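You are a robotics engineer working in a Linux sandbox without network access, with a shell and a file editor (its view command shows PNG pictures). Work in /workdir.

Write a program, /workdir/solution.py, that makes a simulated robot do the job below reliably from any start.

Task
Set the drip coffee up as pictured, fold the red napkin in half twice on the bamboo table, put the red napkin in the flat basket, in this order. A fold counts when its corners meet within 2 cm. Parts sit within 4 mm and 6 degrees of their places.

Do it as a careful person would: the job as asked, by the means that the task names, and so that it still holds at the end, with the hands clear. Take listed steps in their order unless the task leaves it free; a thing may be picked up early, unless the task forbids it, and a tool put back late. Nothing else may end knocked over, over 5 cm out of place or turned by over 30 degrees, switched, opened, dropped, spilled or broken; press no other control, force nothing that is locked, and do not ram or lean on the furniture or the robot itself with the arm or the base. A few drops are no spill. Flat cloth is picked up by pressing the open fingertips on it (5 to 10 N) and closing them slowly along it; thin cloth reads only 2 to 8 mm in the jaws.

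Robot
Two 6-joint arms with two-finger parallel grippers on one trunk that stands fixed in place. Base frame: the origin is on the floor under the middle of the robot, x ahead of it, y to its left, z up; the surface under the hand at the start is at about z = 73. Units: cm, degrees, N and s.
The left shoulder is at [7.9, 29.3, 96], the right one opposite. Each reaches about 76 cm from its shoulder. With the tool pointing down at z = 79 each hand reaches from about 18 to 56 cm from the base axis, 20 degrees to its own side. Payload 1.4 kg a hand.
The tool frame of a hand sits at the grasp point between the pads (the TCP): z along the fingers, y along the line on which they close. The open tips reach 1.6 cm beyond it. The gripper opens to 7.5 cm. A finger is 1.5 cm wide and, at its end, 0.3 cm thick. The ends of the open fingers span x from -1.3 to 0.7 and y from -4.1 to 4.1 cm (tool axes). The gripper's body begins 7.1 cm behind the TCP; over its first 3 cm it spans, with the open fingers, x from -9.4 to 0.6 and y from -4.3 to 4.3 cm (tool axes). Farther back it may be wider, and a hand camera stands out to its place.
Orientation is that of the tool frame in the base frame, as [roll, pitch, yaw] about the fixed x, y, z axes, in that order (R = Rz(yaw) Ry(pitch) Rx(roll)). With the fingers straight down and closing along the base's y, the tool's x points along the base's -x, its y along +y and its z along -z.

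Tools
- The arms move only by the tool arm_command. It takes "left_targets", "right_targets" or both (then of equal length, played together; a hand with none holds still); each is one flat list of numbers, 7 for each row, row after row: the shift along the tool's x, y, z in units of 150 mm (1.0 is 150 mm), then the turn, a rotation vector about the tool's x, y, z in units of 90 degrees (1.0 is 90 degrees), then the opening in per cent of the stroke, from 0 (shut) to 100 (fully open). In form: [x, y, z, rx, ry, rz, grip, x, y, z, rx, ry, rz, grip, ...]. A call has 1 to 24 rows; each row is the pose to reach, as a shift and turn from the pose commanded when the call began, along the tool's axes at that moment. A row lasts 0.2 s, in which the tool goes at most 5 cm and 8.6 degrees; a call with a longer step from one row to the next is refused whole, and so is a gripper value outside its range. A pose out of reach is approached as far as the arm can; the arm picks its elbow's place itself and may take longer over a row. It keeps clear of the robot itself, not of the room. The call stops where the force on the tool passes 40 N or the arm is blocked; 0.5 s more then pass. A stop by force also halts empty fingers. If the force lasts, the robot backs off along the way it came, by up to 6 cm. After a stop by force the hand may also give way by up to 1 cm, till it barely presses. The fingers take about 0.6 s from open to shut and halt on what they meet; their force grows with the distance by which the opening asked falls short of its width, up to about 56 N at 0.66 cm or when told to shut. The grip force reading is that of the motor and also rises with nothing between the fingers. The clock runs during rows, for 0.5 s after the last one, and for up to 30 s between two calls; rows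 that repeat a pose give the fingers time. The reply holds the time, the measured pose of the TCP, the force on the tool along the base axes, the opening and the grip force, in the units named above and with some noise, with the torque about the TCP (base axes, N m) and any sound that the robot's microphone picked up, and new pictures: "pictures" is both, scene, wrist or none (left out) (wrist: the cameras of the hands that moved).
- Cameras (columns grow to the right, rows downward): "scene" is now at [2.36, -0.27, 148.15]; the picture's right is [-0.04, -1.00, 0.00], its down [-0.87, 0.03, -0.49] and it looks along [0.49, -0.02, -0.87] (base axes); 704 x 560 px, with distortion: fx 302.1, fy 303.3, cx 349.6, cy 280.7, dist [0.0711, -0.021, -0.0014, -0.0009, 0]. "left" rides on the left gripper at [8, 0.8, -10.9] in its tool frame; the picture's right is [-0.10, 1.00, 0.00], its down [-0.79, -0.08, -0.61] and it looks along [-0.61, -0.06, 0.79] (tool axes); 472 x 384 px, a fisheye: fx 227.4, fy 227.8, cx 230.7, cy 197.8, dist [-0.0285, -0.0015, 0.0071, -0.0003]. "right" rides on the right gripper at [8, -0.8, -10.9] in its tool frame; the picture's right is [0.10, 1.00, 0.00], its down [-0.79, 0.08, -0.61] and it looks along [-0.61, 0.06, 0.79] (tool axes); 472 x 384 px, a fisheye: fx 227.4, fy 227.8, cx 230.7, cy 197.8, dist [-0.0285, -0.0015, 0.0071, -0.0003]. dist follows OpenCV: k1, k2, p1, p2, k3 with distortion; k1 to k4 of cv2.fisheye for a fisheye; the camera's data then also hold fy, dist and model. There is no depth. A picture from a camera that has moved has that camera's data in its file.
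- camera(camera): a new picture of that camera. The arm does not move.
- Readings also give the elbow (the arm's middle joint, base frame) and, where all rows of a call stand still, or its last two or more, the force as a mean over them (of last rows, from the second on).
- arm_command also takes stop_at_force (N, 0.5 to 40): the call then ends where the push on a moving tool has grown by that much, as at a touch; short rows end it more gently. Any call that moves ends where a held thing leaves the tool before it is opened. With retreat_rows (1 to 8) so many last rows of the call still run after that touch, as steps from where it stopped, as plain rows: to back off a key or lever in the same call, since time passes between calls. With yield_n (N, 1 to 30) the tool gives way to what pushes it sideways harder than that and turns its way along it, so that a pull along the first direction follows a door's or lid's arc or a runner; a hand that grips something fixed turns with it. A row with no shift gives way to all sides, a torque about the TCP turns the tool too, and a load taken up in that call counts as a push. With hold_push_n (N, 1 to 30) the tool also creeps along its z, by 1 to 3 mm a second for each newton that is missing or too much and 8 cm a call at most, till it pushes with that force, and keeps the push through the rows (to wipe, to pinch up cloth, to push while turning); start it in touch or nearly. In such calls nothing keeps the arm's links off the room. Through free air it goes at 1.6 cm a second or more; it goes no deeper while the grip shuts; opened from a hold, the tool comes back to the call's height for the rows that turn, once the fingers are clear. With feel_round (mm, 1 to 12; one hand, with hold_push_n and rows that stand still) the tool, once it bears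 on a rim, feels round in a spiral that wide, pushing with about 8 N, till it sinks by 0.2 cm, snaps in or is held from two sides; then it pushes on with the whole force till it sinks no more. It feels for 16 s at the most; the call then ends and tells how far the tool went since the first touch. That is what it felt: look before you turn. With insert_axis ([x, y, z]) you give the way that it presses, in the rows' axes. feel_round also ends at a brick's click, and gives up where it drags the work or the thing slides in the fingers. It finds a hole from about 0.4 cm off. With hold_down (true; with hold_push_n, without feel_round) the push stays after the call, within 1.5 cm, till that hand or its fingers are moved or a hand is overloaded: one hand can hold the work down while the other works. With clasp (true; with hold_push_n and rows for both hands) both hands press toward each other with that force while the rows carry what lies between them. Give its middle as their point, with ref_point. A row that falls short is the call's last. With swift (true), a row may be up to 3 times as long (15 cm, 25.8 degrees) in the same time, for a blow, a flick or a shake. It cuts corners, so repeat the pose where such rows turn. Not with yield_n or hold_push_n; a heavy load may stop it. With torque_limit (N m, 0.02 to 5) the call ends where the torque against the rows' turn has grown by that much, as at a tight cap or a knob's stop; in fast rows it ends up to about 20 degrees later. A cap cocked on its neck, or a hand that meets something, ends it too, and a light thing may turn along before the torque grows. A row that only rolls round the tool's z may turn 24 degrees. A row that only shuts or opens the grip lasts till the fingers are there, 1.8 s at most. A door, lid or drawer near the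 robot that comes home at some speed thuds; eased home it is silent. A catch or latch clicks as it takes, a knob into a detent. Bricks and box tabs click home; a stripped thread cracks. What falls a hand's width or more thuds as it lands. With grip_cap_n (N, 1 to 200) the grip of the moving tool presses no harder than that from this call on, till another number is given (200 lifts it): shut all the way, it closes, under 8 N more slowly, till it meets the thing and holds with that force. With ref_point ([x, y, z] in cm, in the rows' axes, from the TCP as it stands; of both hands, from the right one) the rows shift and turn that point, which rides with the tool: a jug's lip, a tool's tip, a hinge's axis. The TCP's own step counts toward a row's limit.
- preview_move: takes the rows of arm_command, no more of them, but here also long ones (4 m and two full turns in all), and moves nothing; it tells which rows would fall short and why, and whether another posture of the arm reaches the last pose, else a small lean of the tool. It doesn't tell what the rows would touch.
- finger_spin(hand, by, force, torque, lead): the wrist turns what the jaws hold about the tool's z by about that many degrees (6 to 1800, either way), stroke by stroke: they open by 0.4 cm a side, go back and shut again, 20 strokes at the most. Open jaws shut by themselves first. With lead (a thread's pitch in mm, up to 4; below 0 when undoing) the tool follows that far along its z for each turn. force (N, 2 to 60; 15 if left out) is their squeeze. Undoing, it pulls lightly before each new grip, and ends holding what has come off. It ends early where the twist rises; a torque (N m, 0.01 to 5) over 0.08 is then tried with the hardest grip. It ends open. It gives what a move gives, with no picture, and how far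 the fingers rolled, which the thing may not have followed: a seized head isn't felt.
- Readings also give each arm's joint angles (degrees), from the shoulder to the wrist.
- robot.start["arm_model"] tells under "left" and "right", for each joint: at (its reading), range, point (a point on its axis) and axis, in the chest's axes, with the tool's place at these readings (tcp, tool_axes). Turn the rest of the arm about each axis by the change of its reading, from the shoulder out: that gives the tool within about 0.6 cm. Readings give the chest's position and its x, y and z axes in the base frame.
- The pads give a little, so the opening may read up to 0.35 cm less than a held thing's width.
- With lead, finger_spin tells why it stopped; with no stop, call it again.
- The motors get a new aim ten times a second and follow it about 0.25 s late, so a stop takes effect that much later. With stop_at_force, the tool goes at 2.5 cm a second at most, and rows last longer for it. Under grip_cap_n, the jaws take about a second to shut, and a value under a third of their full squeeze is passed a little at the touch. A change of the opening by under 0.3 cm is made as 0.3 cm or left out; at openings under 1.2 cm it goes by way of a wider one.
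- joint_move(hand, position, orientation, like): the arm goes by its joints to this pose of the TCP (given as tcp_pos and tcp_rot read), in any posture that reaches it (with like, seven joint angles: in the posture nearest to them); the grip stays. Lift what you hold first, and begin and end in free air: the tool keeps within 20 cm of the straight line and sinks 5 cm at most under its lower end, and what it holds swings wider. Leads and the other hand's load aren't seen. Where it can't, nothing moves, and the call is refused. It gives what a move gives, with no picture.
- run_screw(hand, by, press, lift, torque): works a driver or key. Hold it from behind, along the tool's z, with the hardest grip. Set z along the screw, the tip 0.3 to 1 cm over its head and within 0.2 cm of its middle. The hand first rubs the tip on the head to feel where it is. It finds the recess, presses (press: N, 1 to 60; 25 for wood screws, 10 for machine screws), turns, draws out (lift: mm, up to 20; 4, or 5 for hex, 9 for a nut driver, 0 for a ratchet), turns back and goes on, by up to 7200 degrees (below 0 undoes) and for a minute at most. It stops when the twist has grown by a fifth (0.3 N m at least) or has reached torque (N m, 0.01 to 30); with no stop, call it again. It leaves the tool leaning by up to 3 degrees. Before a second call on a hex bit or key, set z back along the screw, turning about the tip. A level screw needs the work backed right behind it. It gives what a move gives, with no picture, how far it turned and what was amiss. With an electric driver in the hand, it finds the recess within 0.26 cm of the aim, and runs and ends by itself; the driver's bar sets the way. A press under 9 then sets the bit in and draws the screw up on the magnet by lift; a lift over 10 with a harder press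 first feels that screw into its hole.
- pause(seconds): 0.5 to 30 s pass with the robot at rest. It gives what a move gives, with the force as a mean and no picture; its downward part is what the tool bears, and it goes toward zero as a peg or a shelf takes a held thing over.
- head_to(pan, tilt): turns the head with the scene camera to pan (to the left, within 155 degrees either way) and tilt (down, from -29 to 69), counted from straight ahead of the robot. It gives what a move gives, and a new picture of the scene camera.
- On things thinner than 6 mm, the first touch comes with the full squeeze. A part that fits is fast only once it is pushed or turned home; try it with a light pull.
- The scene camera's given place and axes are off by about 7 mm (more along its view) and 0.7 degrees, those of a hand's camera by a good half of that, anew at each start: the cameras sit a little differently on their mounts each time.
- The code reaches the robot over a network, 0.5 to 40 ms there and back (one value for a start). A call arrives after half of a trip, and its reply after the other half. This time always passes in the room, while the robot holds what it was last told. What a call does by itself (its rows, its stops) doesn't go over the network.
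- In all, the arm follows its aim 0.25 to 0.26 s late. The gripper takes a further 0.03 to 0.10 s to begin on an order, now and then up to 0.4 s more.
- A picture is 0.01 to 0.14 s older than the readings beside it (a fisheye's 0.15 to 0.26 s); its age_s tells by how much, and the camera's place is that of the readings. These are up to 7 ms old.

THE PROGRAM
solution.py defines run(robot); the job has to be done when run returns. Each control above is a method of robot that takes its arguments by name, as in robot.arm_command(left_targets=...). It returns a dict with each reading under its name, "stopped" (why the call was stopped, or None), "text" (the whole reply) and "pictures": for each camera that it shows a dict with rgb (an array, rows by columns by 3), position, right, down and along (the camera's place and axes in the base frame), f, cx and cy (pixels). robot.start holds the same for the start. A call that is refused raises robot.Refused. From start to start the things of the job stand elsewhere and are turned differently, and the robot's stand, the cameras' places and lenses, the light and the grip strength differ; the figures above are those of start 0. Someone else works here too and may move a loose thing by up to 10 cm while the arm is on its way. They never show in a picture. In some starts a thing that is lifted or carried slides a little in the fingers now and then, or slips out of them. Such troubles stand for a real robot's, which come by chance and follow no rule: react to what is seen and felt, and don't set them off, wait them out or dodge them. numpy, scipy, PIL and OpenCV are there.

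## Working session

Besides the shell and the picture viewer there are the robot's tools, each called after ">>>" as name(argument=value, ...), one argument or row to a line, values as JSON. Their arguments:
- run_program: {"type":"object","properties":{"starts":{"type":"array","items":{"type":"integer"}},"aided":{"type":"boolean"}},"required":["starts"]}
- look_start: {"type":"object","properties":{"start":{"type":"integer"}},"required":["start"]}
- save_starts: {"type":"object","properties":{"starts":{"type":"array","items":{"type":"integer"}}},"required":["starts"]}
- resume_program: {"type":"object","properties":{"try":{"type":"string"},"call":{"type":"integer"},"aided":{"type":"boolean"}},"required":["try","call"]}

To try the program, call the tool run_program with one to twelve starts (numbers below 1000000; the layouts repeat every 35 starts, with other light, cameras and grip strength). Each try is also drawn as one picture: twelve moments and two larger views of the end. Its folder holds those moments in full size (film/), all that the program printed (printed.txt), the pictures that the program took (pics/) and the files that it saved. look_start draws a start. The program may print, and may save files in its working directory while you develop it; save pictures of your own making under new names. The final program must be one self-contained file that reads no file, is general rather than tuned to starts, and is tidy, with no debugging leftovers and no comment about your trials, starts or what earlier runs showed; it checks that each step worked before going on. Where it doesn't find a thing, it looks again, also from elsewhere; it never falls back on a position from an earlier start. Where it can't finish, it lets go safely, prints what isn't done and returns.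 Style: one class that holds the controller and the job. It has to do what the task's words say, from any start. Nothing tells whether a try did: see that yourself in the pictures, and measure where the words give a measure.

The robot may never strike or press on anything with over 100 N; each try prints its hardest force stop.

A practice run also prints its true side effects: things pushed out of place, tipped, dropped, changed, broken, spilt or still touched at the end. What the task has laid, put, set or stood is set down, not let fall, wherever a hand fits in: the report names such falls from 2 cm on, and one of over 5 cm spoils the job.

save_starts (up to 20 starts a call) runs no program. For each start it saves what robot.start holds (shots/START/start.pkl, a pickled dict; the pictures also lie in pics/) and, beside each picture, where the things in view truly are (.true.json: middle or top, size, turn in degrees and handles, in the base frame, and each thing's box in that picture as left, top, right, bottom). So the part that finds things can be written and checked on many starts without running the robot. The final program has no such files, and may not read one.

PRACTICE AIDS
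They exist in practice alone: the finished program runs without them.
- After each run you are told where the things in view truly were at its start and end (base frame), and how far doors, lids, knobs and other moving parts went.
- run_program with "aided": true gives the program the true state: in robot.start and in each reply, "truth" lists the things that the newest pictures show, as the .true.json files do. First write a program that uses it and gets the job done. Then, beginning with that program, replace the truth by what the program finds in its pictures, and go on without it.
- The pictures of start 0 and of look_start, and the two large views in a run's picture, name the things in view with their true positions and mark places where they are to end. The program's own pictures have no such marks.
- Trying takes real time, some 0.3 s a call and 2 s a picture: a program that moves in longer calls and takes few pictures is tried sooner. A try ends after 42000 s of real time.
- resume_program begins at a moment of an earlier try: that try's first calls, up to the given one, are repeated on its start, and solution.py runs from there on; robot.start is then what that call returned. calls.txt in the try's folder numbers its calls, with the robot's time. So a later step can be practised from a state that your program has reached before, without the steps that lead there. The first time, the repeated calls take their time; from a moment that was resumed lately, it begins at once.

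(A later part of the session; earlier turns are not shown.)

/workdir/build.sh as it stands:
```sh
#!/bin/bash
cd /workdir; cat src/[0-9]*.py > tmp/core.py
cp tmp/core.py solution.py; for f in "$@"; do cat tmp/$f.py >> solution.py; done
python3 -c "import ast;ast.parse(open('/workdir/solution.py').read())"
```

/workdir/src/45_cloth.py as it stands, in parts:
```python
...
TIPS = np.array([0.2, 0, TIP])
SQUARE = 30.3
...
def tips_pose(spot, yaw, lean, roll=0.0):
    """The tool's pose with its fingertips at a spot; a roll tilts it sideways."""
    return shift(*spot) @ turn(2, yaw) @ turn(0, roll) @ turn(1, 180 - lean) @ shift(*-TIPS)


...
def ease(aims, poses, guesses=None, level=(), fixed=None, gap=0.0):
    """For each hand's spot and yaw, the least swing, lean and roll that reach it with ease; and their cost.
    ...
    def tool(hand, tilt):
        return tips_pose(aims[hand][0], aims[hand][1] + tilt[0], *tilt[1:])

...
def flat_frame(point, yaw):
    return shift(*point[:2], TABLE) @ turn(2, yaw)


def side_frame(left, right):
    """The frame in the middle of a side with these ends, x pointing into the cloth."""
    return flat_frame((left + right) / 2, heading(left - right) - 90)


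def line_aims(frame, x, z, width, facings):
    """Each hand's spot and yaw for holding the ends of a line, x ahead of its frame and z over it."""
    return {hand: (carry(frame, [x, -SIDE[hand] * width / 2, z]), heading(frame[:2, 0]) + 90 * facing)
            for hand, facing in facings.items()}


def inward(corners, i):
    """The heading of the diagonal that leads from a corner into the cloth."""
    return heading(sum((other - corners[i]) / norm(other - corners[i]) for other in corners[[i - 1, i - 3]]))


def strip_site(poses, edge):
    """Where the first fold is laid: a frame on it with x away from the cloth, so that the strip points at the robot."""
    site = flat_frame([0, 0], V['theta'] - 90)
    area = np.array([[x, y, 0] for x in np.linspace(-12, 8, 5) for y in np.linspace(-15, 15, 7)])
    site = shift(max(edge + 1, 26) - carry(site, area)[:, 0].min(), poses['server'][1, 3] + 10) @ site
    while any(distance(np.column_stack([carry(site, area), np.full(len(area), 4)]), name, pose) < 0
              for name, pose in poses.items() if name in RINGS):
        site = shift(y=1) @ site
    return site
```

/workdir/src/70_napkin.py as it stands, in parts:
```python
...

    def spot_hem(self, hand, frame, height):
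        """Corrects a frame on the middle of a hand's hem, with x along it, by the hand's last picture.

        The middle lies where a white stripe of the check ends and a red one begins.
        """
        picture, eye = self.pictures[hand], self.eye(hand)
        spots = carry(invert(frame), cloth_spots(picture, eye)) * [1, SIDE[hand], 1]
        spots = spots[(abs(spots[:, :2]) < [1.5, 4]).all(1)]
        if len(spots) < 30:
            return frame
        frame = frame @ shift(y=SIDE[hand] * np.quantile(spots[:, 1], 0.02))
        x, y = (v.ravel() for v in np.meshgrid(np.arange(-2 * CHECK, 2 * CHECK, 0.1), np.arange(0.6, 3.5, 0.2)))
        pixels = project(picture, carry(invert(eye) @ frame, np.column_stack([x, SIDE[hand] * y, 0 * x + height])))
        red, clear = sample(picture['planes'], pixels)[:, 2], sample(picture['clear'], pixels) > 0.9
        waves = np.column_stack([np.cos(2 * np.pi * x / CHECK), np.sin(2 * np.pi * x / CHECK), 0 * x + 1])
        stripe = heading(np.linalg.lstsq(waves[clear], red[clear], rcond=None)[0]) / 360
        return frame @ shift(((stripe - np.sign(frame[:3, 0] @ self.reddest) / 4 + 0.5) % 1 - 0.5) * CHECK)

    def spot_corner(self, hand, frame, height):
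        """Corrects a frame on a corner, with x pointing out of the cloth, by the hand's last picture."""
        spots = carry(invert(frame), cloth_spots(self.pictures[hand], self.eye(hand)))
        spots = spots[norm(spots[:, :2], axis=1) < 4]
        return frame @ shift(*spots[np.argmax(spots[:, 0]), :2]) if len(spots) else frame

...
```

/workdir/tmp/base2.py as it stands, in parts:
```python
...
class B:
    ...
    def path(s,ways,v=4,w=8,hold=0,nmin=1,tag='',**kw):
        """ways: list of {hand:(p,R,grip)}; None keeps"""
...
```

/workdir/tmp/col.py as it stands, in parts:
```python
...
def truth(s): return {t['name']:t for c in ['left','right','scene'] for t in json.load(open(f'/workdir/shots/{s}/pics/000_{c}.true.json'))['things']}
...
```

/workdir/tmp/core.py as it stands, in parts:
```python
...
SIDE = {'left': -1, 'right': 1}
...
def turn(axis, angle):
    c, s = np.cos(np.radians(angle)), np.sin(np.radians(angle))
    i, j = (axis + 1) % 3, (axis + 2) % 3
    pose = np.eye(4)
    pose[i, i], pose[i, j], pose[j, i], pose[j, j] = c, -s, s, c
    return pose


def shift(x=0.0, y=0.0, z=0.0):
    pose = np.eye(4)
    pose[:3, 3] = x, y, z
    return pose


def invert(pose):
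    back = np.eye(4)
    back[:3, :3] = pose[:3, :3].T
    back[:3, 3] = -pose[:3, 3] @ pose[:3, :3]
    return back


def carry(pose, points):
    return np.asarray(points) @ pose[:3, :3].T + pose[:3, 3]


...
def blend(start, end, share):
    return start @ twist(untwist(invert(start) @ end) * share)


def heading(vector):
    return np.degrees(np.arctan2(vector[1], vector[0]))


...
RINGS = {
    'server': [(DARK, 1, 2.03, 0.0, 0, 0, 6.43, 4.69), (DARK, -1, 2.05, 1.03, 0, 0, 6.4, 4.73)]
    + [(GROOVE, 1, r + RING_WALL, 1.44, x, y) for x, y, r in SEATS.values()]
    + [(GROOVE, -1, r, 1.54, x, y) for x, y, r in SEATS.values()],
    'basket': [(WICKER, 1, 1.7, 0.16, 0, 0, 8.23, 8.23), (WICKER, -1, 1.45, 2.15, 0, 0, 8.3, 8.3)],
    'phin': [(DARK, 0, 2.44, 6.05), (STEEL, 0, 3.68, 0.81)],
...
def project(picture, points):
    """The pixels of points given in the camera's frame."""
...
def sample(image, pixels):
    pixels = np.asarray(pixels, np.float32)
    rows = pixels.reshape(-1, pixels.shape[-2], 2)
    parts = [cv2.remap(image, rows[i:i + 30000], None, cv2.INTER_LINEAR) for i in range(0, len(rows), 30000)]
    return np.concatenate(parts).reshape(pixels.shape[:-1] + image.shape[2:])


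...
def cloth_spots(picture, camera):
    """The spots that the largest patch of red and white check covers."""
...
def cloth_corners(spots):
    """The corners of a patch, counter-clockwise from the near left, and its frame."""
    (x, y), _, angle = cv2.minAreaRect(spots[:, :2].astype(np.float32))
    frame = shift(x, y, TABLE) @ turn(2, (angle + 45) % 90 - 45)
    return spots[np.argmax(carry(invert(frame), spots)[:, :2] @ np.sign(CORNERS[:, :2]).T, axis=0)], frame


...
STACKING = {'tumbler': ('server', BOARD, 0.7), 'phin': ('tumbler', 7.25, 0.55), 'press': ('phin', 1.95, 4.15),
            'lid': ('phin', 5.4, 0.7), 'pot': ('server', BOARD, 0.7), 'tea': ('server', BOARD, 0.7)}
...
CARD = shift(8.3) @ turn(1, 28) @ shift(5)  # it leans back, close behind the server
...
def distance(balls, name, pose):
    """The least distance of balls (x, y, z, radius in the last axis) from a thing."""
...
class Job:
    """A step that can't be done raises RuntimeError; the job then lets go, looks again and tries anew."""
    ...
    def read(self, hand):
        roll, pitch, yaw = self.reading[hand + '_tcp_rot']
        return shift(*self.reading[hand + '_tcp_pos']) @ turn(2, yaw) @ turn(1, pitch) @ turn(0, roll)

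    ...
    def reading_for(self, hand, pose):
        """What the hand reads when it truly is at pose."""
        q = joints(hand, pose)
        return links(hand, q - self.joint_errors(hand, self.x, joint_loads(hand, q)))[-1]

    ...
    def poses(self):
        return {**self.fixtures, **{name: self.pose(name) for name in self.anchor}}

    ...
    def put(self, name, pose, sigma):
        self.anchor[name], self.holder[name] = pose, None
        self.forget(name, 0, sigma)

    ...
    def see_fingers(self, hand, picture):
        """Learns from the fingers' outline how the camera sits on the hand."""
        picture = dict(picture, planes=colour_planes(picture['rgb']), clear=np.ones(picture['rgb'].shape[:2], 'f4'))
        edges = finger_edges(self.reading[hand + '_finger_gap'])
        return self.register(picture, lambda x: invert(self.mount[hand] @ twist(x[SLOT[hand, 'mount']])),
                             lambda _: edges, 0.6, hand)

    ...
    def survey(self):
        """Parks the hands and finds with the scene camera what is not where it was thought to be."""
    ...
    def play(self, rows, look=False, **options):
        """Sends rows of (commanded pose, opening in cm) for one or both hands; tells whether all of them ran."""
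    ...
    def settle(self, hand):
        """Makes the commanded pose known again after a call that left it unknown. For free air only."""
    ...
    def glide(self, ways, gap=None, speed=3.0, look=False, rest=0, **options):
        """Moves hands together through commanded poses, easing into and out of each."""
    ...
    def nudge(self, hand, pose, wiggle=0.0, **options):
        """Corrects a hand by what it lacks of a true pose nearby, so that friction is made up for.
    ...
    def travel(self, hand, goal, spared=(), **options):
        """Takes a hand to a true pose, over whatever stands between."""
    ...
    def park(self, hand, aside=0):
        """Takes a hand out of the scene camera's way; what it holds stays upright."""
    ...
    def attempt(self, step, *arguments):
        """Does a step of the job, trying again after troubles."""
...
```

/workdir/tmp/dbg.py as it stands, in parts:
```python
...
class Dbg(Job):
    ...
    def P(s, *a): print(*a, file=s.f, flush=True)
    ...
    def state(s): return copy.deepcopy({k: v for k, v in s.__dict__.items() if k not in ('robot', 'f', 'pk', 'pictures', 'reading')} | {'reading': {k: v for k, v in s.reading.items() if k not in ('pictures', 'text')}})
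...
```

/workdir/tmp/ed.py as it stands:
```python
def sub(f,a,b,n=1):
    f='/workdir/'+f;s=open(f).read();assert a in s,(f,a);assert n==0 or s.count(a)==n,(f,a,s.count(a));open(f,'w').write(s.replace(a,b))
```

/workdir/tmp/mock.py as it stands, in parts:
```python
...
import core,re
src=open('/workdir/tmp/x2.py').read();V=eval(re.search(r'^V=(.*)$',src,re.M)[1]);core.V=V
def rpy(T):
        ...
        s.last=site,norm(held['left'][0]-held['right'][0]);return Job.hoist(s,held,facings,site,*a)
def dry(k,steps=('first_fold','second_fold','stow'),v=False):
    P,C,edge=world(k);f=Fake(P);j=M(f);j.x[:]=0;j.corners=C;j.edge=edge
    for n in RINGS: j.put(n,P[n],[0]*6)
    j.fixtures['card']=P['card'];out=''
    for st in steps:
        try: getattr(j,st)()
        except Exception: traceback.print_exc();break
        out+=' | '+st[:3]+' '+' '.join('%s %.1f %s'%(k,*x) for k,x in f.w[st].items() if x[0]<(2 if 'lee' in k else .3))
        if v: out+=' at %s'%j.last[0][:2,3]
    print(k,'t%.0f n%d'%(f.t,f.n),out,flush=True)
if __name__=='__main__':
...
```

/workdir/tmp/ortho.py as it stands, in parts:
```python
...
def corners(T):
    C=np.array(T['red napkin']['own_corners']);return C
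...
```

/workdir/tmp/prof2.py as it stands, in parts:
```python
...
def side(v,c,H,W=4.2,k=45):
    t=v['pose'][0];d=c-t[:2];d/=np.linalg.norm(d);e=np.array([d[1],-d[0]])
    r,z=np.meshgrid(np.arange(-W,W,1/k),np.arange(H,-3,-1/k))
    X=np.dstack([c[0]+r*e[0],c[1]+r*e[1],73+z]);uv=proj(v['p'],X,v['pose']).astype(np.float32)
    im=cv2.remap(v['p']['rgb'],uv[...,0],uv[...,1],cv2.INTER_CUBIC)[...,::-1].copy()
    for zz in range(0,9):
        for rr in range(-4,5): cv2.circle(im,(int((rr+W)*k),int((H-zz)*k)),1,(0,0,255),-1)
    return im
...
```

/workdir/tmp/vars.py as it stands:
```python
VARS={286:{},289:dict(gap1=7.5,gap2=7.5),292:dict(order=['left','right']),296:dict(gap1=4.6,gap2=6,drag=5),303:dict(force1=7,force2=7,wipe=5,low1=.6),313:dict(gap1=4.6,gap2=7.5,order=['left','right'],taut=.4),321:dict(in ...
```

```bash
cd /workdir && cp src/70_napkin.py tmp/70_tent_v5.txt && cp src/45_cloth.py tmp/45_tent_v5.txt
python3 - <<'E'
s=open('/workdir/src/70_napkin.py').read()
head=s[:s.index('    def spot_hem')]
body='''    def spot_corner(self, hand, frame, side, within=2.0):
        """Corrects a frame on a corner by a hand's last picture. The cloth lies toward the frame's x and side."""
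        picture, eye = self.pictures[hand], self.eye(hand)
        spots = carry(invert(frame), cloth_spots(picture, eye))[:, :2] * [1, side]
        spots = spots[(abs(spots - 1.5) < within + 2).all(1)]
        if len(spots) < 40:
            return frame
        corner = spots[np.argmin(spots.sum(1))]
        for axis in (0, 1):
            along = spots[abs(spots[:, 1 - axis] - corner[1 - axis] - 1.3) < 0.7]
            corner[axis] = np.quantile(along[:, axis], 0.02) if len(along) else corner[axis]
        found = frame @ shift(corner[0], side * corner[1])
        around = carry(invert(eye) @ found, [0.7 * turn(2, angle)[:3, 0] for angle in range(0, 360, 45)])
        return found if abs(corner).max() < within and sample(picture['clear'], project(picture, around)).min() > 0.9 else frame

    def lead(self, *aims, **options):
        """Moves the hands' fingertips through spots, each hand tilted as its reach and the other hand ask."""
        ways = {hand: [] for hand in aims[0]}
        for aim in aims:
            tools, tilts, _ = ease(aim, self.poses(), self.tilts)
            self.tilts.update(tilts)
            for hand, way in ways.items():
                way.append(self.reading_for(hand, tools[hand]))
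        if not self.glide(ways, **options):
            raise RuntimeError('the arms did not get to where they were sent')
        return tools

    def press(self, ways, gap):
        """Presses open fingers on the table and rolls each hand until both bear, the one toward its way the more."""
        rolls, steps = dict.fromkeys(ways, 0.0), dict.fromkeys(ways, 1.2)
        for tries in range(V['levels']):
            rows = {}
            for hand, roll in rolls.items():
                tips = shift(*carry(self.aim[hand], TIPS)) @ turn(2, heading(ways[hand]))
                rows[hand] = [(tips @ turn(1, roll) @ invert(tips) @ self.aim[hand], gap)] * (5 if tries else 10)
            self.play(rows, hold_push_n=V['force'], grip_cap_n=V['cap'])
            for hand, before in rolls.items():
                miss = V['share'] - self.lever(hand, ways[hand]) / (gap / 2)
                steps[hand] *= 0.6 if miss * before < 0 else 1
                rolls[hand] = np.sign(miss) * steps[hand] * (abs(miss) > 0.5)
            self.levelled(ways, gap, rolls)
            if not any(rolls.values()):
                break

    def lever(self, hand, way):
        """How far toward way from the middle of the fingertips the table bears on them."""
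        push = np.array(self.reading[hand + '_force'])
        moment = 100 * np.array(self.reading[hand + '_moment']) - np.cross(self.tool(hand)[:3, :3] @ TIPS, push)
        return moment @ np.cross(way, [0, 0, 1]) / max(push[2], 3)

    def levelled(self, *args):
        pass

    def pinch(self, frames, facings, spot, gap, deep, height):
        """Gathers cloth between the fingers and lifts it a little. Returns where the inner fingers hold it.

        Each hand has a frame with x into the cloth, which spot corrects, and a spot deep in that frame.
        """
        def aim(hand, z):
            return carry(frames[hand], [deep[hand][0] - gap / 2, deep[hand][1], z]), heading(frames[hand][:2, 0]) + 90 * facings[hand]

        def over(hand, z):
            spot, yaw = aim(hand, z)
            return tips_pose(spot, yaw + self.tilts[hand][0], self.tilts[hand][1], -V['roll'] * (height + 0.3) * facings[hand])

        self.tilts = ease({hand: aim(hand, 0) for hand in frames}, self.poses(), None, frames, gap=gap)[1]
        for hand in frames:
            self.travel(hand, shift(y=-3 * SIDE[hand]) @ over(hand, 9), gap=gap, look=True)
        for z, within in ((height + 4, 3.5), (height + 1, 2)):
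            frames = {hand: spot(hand, frame, within) for hand, frame in frames.items()}
            self.glide({hand: [self.reading_for(hand, over(hand, z))] for hand in frames}, speed=2.0, look=True)
        self.anchor.pop('napkin', None)
        frames = {hand: spot(hand, frame, 1) for hand, frame in frames.items()}
        for hand, _ in itertools.product(frames, range(2)):
            if norm((over(hand, 0) - self.tool(hand))[:2, 3]) > 0.2:
                self.nudge(hand, over(hand, height + 0.7))
        self.press({hand: frame[:3, 0] for hand, frame in frames.items()}, gap)
        held = {hand: carry(invert(frame) @ self.tool(hand), TIPS)[:2] + [gap / 2, 0] for hand, frame in frames.items()}
        self.pressed(frames, held, deep)
        for _ in range(4):
            gaps = {hand: self.reading[hand + '_finger_gap'] for hand in frames}
            shares = [*np.linspace(0, 1, int(max(gaps.values()) / 0.35) + 2)[1:], 1, 1]
            if self.play({hand: [(self.aim[hand], gaps[hand] * (1 - share)) for share in shares] for hand in frames},
                         look=True, hold_push_n=V['force']):
                break
        self.glide({hand: [shift(z=4) @ self.aim[hand]] for hand in frames}, gap=0, speed=1.5, look=True)
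        for hand in frames:
            self.settle(hand)
        if min(self.reading[hand + '_finger_gap'] for hand in frames) < 0.07:
            raise RuntimeError('the fingers did not catch the napkin')
        return held

    def pressed(self, *args):
        self.play({hand: [(self.aim[hand], self.gap[hand])] for hand in args[0]}, look=True, hold_push_n=V['force'])

    def pinch_corners(self, facings, gap, deep, insets, height):
        start = side_frame(*self.corners[:2])
        frames = {hand: flat_frame(corner, heading(start[:2, 0])) for hand, corner in zip(SIDE, self.corners)}
        return start, self.pinch(frames, facings, lambda hand, frame, within: self.spot_corner(hand, frame, SIDE[hand], within),
                                 gap, {hand: (deep, SIDE[hand] * inset) for hand, inset in zip(SIDE, insets)}, height)

    def align(self, tools):
        for (hand, goal), _ in itertools.product(tools.items(), range(2)):
            if abs(goal - self.tool(hand))[:3, 3].max() > 0.25:
                self.nudge(hand, goal)

    def open_toward(self, hands, way, opening):
        """Opens the fingers that lie toward a way, while the others stay."""
        self.play({hand: [(shift(*way * gap / 2) @ self.aim[hand], gap) for gap in [*np.linspace(0, opening, 5)[1:], opening]]
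                   for hand in hands}, look=True)

    def first_fold(self):
        """Lifts the napkin by its near corners, lays its lower half down and the upper half back on it."""
        def aims(frame, x, z):
            return line_aims(frame, x, z, width, facings)

        def over(x, z):
            return {hand: (carry(frame, [held[hand][0] + x, held[hand][1], z]), heading(site[:2, 0]) + 90) for hand, frame in ends.items()}

        self.survey()
        self.find_open_napkin()
        facings, site = {'left': 1, 'right': 1}, strip_site(self.poses(), self.edge)
        start, held = self.pinch_corners(facings, V['gap1'], V['deep1'], V['inset1'], 0.2)
        width, hang = norm(self.corners[0] - self.corners[1]) + held['left'][1] - held['right'][1], SQUARE - 3
        self.lead(aims(start, 3, 6), aims(start, 6, 18), aims(start, 8, hang + 2), speed=2.0, look=True)
        self.lead(*(aims(blend(start @ shift(8), site @ shift(-2), share), 0, hang + 2) for share in (1 / 3, 2 / 3, 1)), speed=2.0, look=True)
        self.lead(aims(site, 3.5, hang - 3), aims(site, 10, hang - 10), aims(site, 17, hang - 17), speed=1.5, look=True)
        ends = {hand: site @ shift(y=-SIDE[hand] * SQUARE / 2) for hand in SIDE}
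        for within, x, z in ((5, 8, 8.5), (2, 2.5, 5), (1, -V['over1'], V['low1'])):
            ends = {hand: self.spot_corner(hand, frame, SIDE[hand], within) for hand, frame in ends.items()}
            tools = self.lead(over(x, z), speed=1.5, look=True)
        self.align(tools)
        self.open_toward(SIDE, -site[:3, 0] + [0, 0, 0.6], V['open1'])
        if V['iron1']:
            self.iron(over, -3 + V['over1'], V['open1'])
        self.lead(over(-3, 8), speed=2.0, look=True)

    def iron(self, over, x, gap):
        self.lead(over(x + gap / 2, 2), speed=1.5)
        self.align(self.lead(over(x + gap / 2, 1), speed=1.5))
        self.play({hand: [(self.aim[hand], gap)] * 7 for hand in SIDE}, look=True, hold_push_n=5)

    def second_fold(self):
        """Lifts the strip's near end over to its far end, and smooths the pinched hem down."""
        def over(x, z):
            return {hand: (carry(frame, [held[hand][0] - x, -held[hand][1], z]), heading(start[:2, 0]) + 90 * facings[hand])
                    for hand, frame in ends.items()}

        self.survey()
        self.find_napkin()
        facings = {'left': -1, 'right': 1}
        start, held = self.pinch_corners(facings, V['gap2'], V['deep2'], V['inset2'], 0.5)
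        ends = {hand: flat_frame(corner - V['back'] * start[:3, 0], heading(start[:2, 0]) + 180) for hand, corner in zip(SIDE, self.corners[:1:-1])}
        self.lead(over(-23 + V['back'] * 0.8, 6), over(-19 + V['back'] * 0.6, 9.5), over(-12, 11), speed=1.5, look=True)
        for within, x, z in ((6, -5, 8), (2, -1.5, 4), (1, V['over2'], V['low2'])):
            ends = {hand: self.spot_corner(hand, frame, -SIDE[hand], within) for hand, frame in ends.items()}
            tools = self.lead(over(x, z), speed=1.5, look=True)
        self.align(tools)
        self.open_toward(SIDE, start[:3, 0], V['open2'])
        x = V['open2'] / 2 + V['wipe']
        self.align(self.lead(over(x, V['skim']), speed=1.0, look=True))
        self.play({hand: [(self.aim[hand], V['open2'])] * 8 for hand in SIDE}, look=True, hold_push_n=5)
        self.glide({hand: [shift(z=7) @ self.aim[hand]] for hand in SIDE}, speed=2.0, look=True)

    def stow(self):
        """Draws the folded napkin by its closed corner over the table and the rim into the basket."""
        def aims(point, yaw):
            return {'right': (point, yaw - 90)}

        self.survey()
        self.find_napkin()
        deep, way = V['deep3'], inward(self.corners, 1)
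        self.pinch({'right': flat_frame(self.corners[1], way)}, {'right': -1},
                   lambda hand, frame, within: frame, V['gap3'], {'right': (deep, 0)}, 1.5)
        basket = self.pose('basket')
        basket = basket @ turn(2, -90 * round(heading(basket[:2, 0]) / 90))
        self.survey()

'''
open('/workdir/src/70_napkin.py','w').write(head+body)
s=open('/workdir/src/45_cloth.py').read()
s=s[:s.index('def strip_site')]+'''def strip_site(poses, edge):
    """Where the first fold's open side is laid: a frame with x toward the fold, so that the strip points at the robot."""
    site = flat_frame([0, 0], V['theta'] - 90)
    area = np.array([[x, y, 0] for x in np.linspace(0, 19, 5) for y in np.linspace(-15, 15, 7)])
    site = shift(max(edge + 2, 26) - carry(site, area)[:, 0].min(), poses['server'][1, 3] + 10) @ site
    while any(distance(np.column_stack([carry(site, area), np.full(len(area), 2.5)]), name, pose) < 0
              for name, pose in poses.items() if name in RINGS):
        site = shift(y=1) @ site
    return site
'''
open('/workdir/src/45_cloth.py','w').write(s)
E
cat > tmp/x2.py <<'E'

import os
K=os.getcwd().split('start')[-1]
V=dict(levels=5,force=8,cap=200,share=.2,theta=10,roll=4,gap1=5,deep1=3.5,inset1=(1.6,1.2),over1=.9,low1=.8,open1=3,iron1=0,gap2=5.4,deep2=3.7,inset2=(1.0,2.0),back=5,over2=.3,low2=1.2,open2=4,wipe=2.8,skim=1.1,deep3=4.2,gap3=5.6,coffee=0,stop=2)
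V.update(VARS.get(int(K.split('_')[0]),{}))
def tc(s): return np.array(s.truth['red napkin']['own_corners'])
_obs=Dbg.observe
def obs(s,c,p):
    r=_obs(s,c,p)
    if 'red napkin' in s.truth and hasattr(s,'corners'):
        C=tc(s);s.P('    NAP',s.nobs-1,c[0],*(C-[0,0,73]),s.truth['red napkin'].get('lies_open'))
    return r
Dbg.observe=obs
def spot(s,hand,frame,side,within=2):
    f=Job.spot_corner(s,hand,frame,side,within);s.P('    hem',hand[0],within,'moved',(invert(frame)@f)[:2,3],'at',f[:2,3]);return f
Dbg.spot_corner=spot
def pressed(s,frames,held,deep):
    Job.pressed(s,frames)
    for h,f in frames.items():
        t=invert(f)@s.tool(h);s.P('@ pressed',h[0],'obs',s.nobs-1,'miss',held[h]-deep[h],'z %.2f'%carry(t,TIPS)[2],'roll %.1f'%(np.degrees(t[2,1])*np.sign(t[0,1])),s.tilts[h])
Dbg.pressed=pressed
Dbg.levelled=lambda s,w,g,r:s.P('@ level',*['%s %.2f F%.0f>%.1f'%(h[0],s.lever(h,w[h])/g*2,s.reading[h+'_force'][2],r[h]) for h in r])
def exp(s):
    s.P(VARS.get(int(K.split('_')[0])))
    if s.reading['clock']<1:
        for hand in SIDE: s.see_fingers(hand, s.robot.start['pictures'][hand])
        s.attempt(s.survey);s.fixtures['card'] = shift(*s.pose('server')[:3, 3]) @ CARD
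    if s.reading['clock']<100 and V['coffee']:
        for name in STACKING: s.attempt(s.place, name)
        for hand in SIDE: s.park(hand)
        s.P('COFFEE DONE at call',s.n);pickle.dump(s.state(),open('coffee.pkl','wb'))
    for step in (s.first_fold,s.second_fold,s.stow)[:V['stop']]: step()
    s.survey()
Dbg.run=exp
E
python3 - <<'E'
import sys;sys.path.insert(0,'/workdir/tmp')
from ed import sub
s=open('/workdir/tmp/mock.py').read()
a=s.index('    def spot_hem');b=s.index('def dry')
s=s[:a]+'''    def spot_corner(s,h,f,*a): return f
    def lever(s,*a): return 0
    def find_napkin(s):
        F=strip_site(s.poses(),s.edge);s.last=F,0;s.k=getattr(s,'k',0)+1
        C=carry(F,[[0,15,0],[0,-15,0],[15,-15,0],[15,15,0]] if s.k==1 else [[0,15-V['back'],0],[0,-V['back'],0],[15,-V['back'],0],[15,15-V['back'],0]])
        s.corners=cloth_corners(C)[0]
    def find_open_napkin(s): s.put('napkin',flat_frame(s.corners.mean(0),0),[0]*6);s.last=strip_site(s.poses(),s.edge),0
    def pressed(s,f,*a): s.note_=getattr(s,'note_','')+' '+str([s.tilts[h] for h in f])
'''+s[b:]
s=s.replace("'second_fold','stow')","'second_fold','stow')[:V['stop']]").replace("f.n),out,","f.n),out,j.note_.replace('array',''),")
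open('/workdir/tmp/mock.py','w').write(s)
E
./build.sh dbg vars x2 && cd tmp && time python3 mock.py 6 9 12 16 17 23 33
```

```text
6 t87 n40  | fir  at [41.  6.] | sec rclr 0.2 open_toward room -2.2 survey>park>travel at [41.  6.]  [([0., 4., 0.]), ([0., 4., 0.])] [([ 0., 28.,  0.]), ([ 0., 25.,  0.])]
9 t88 n40  | fir  at [51.  5.] | sec rclr -0.4 open_toward room 0.2 pinch_corners>pinch llee -6.1 open_toward at [51.  5.]  [([0., 4., 0.]), ([0., 4., 0.])] [([ 0., 28.,  0.]), ([ 0., 25.,  0.])]
12 t88 n41  | fir  at [46. 11.] | sec rclr 0.2 open_toward room -3.5 survey>park>travel at [46. 11.]  [([0., 4., 0.]), ([0., 4., 0.])] [([ 0., 28.,  0.]), ([ 0., 25.,  0.])]
16 t88 n41  | fir  at [51.  4.] | sec rlee -6.1 open_toward rclr 0.2 open_toward room -0.0 survey>park>travel llee -6.1 open_toward at [51.  4.]  [([0., 4., 0.]), ([0., 4., 0.])] [([ 0., 28.,  0.]), ([ 0., 25.,  0.])]
17 t87 n41  | fir  at [51.  7.] | sec rlee -6.1 open_toward rclr 0.2 second_fold room -0.1 survey>park>travel llee -6.1 open_toward at [51.  7.]  [([0., 4., 0.]), ([0., 4., 0.])] [([ 0., 28.,  0.]), ([ 0., 25.,  0.])]
23 t87 n41  | fir  at [46.  3.] | sec rclr -0.1 open_toward room 0.2 pinch_corners>pinch at [46.  3.]  [([0., 4., 0.]), ([0., 4., 0.])] [([ 0., 28.,  0.]), ([ 0., 25.,  0.])]
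33 t87 n39  | fir  at [41.  6.] | sec rclr -0.3 open_toward room -2.2 survey>park>travel at [41.  6.]  [([0., 4., 0.]), ([0., 4., 0.])] [([ 0., 28.,  0.]), ([ 0., 25.,  0.])]
real	0m13.701s
user	0m13.666s
sys	0m0.038s
```

```bash
cd /workdir; wc -l src/*.py tmp/*.py; cat build.sh
```

```text
   158 src/10_geom.py
    77 src/20_shapes.py
   230 src/30_vision.py
    88 src/35_search.py
   149 src/40_plan.py
    84 src/45_cloth.py
   333 src/50_class.py
   116 src/60_coffee.py
   201 src/70_napkin.py
    35 src/80_run.py
    40 tmp/base.py
    92 tmp/base2.py
    31 tmp/cam.py
    14 tmp/col.py
  1471 tmp/core.py
    55 tmp/dbg.py
    34 tmp/e1.py
     2 tmp/ed.py
    12 tmp/edge1.py
    11 tmp/err0.py
    34 tmp/err1.py
    25 tmp/fing0.py
    43 tmp/fing1.py
   137 tmp/fit0.py
    21 tmp/fric.py
    28 tmp/geo1.py
    45 tmp/kin.py
    20 tmp/kin0.py
    12 tmp/lay.py
    12 tmp/lg.py
    55 tmp/mock.py
    10 tmp/mom.py
    16 tmp/mont.py
    10 tmp/nap0.py
    17 tmp/nl.py
    21 tmp/ortho.py
    17 tmp/outl.py
    29 tmp/outl2.py
    11 tmp/ov.py
    13 tmp/ov2.py
     9 tmp/ov3.py
     7 tmp/pf.py
    22 tmp/plan1.py
    35 tmp/plan2.py
    19 tmp/plan3.py
    14 tmp/probe.py
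    14 tmp/prof.py
    23 tmp/prof2.py
    13 tmp/pv.py
    23 tmp/pv2.py
    13 tmp/pv3.py
    31 tmp/pv4.py
     9 tmp/pv5.py
     8 tmp/q.py
    19 tmp/reach1.py
    14 tmp/rect.py
    32 tmp/rp.py
    18 tmp/scenes.py
    40 tmp/sf2.py
    15 tmp/sf3.py
    18 tmp/sh2.py
    78 tmp/shapefit.py
    10 tmp/show.py
    16 tmp/st.py
    13 tmp/sv.py
    18 tmp/t1.py
    23 tmp/t2.py
    15 tmp/tilt.py
     1 tmp/vars.py
    44 tmp/x1.py
    34 tmp/x2.py
    83 tmp/x3.py
  4540 total
#!/bin/bash
cd /workdir; cat src/[0-9]*.py > tmp/core.py
cp tmp/core.py solution.py; for f in "$@"; do cat tmp/$f.py >> solution.py; done
python3 -c "import ast;ast.parse(open('/workdir/solution.py').read())"
```

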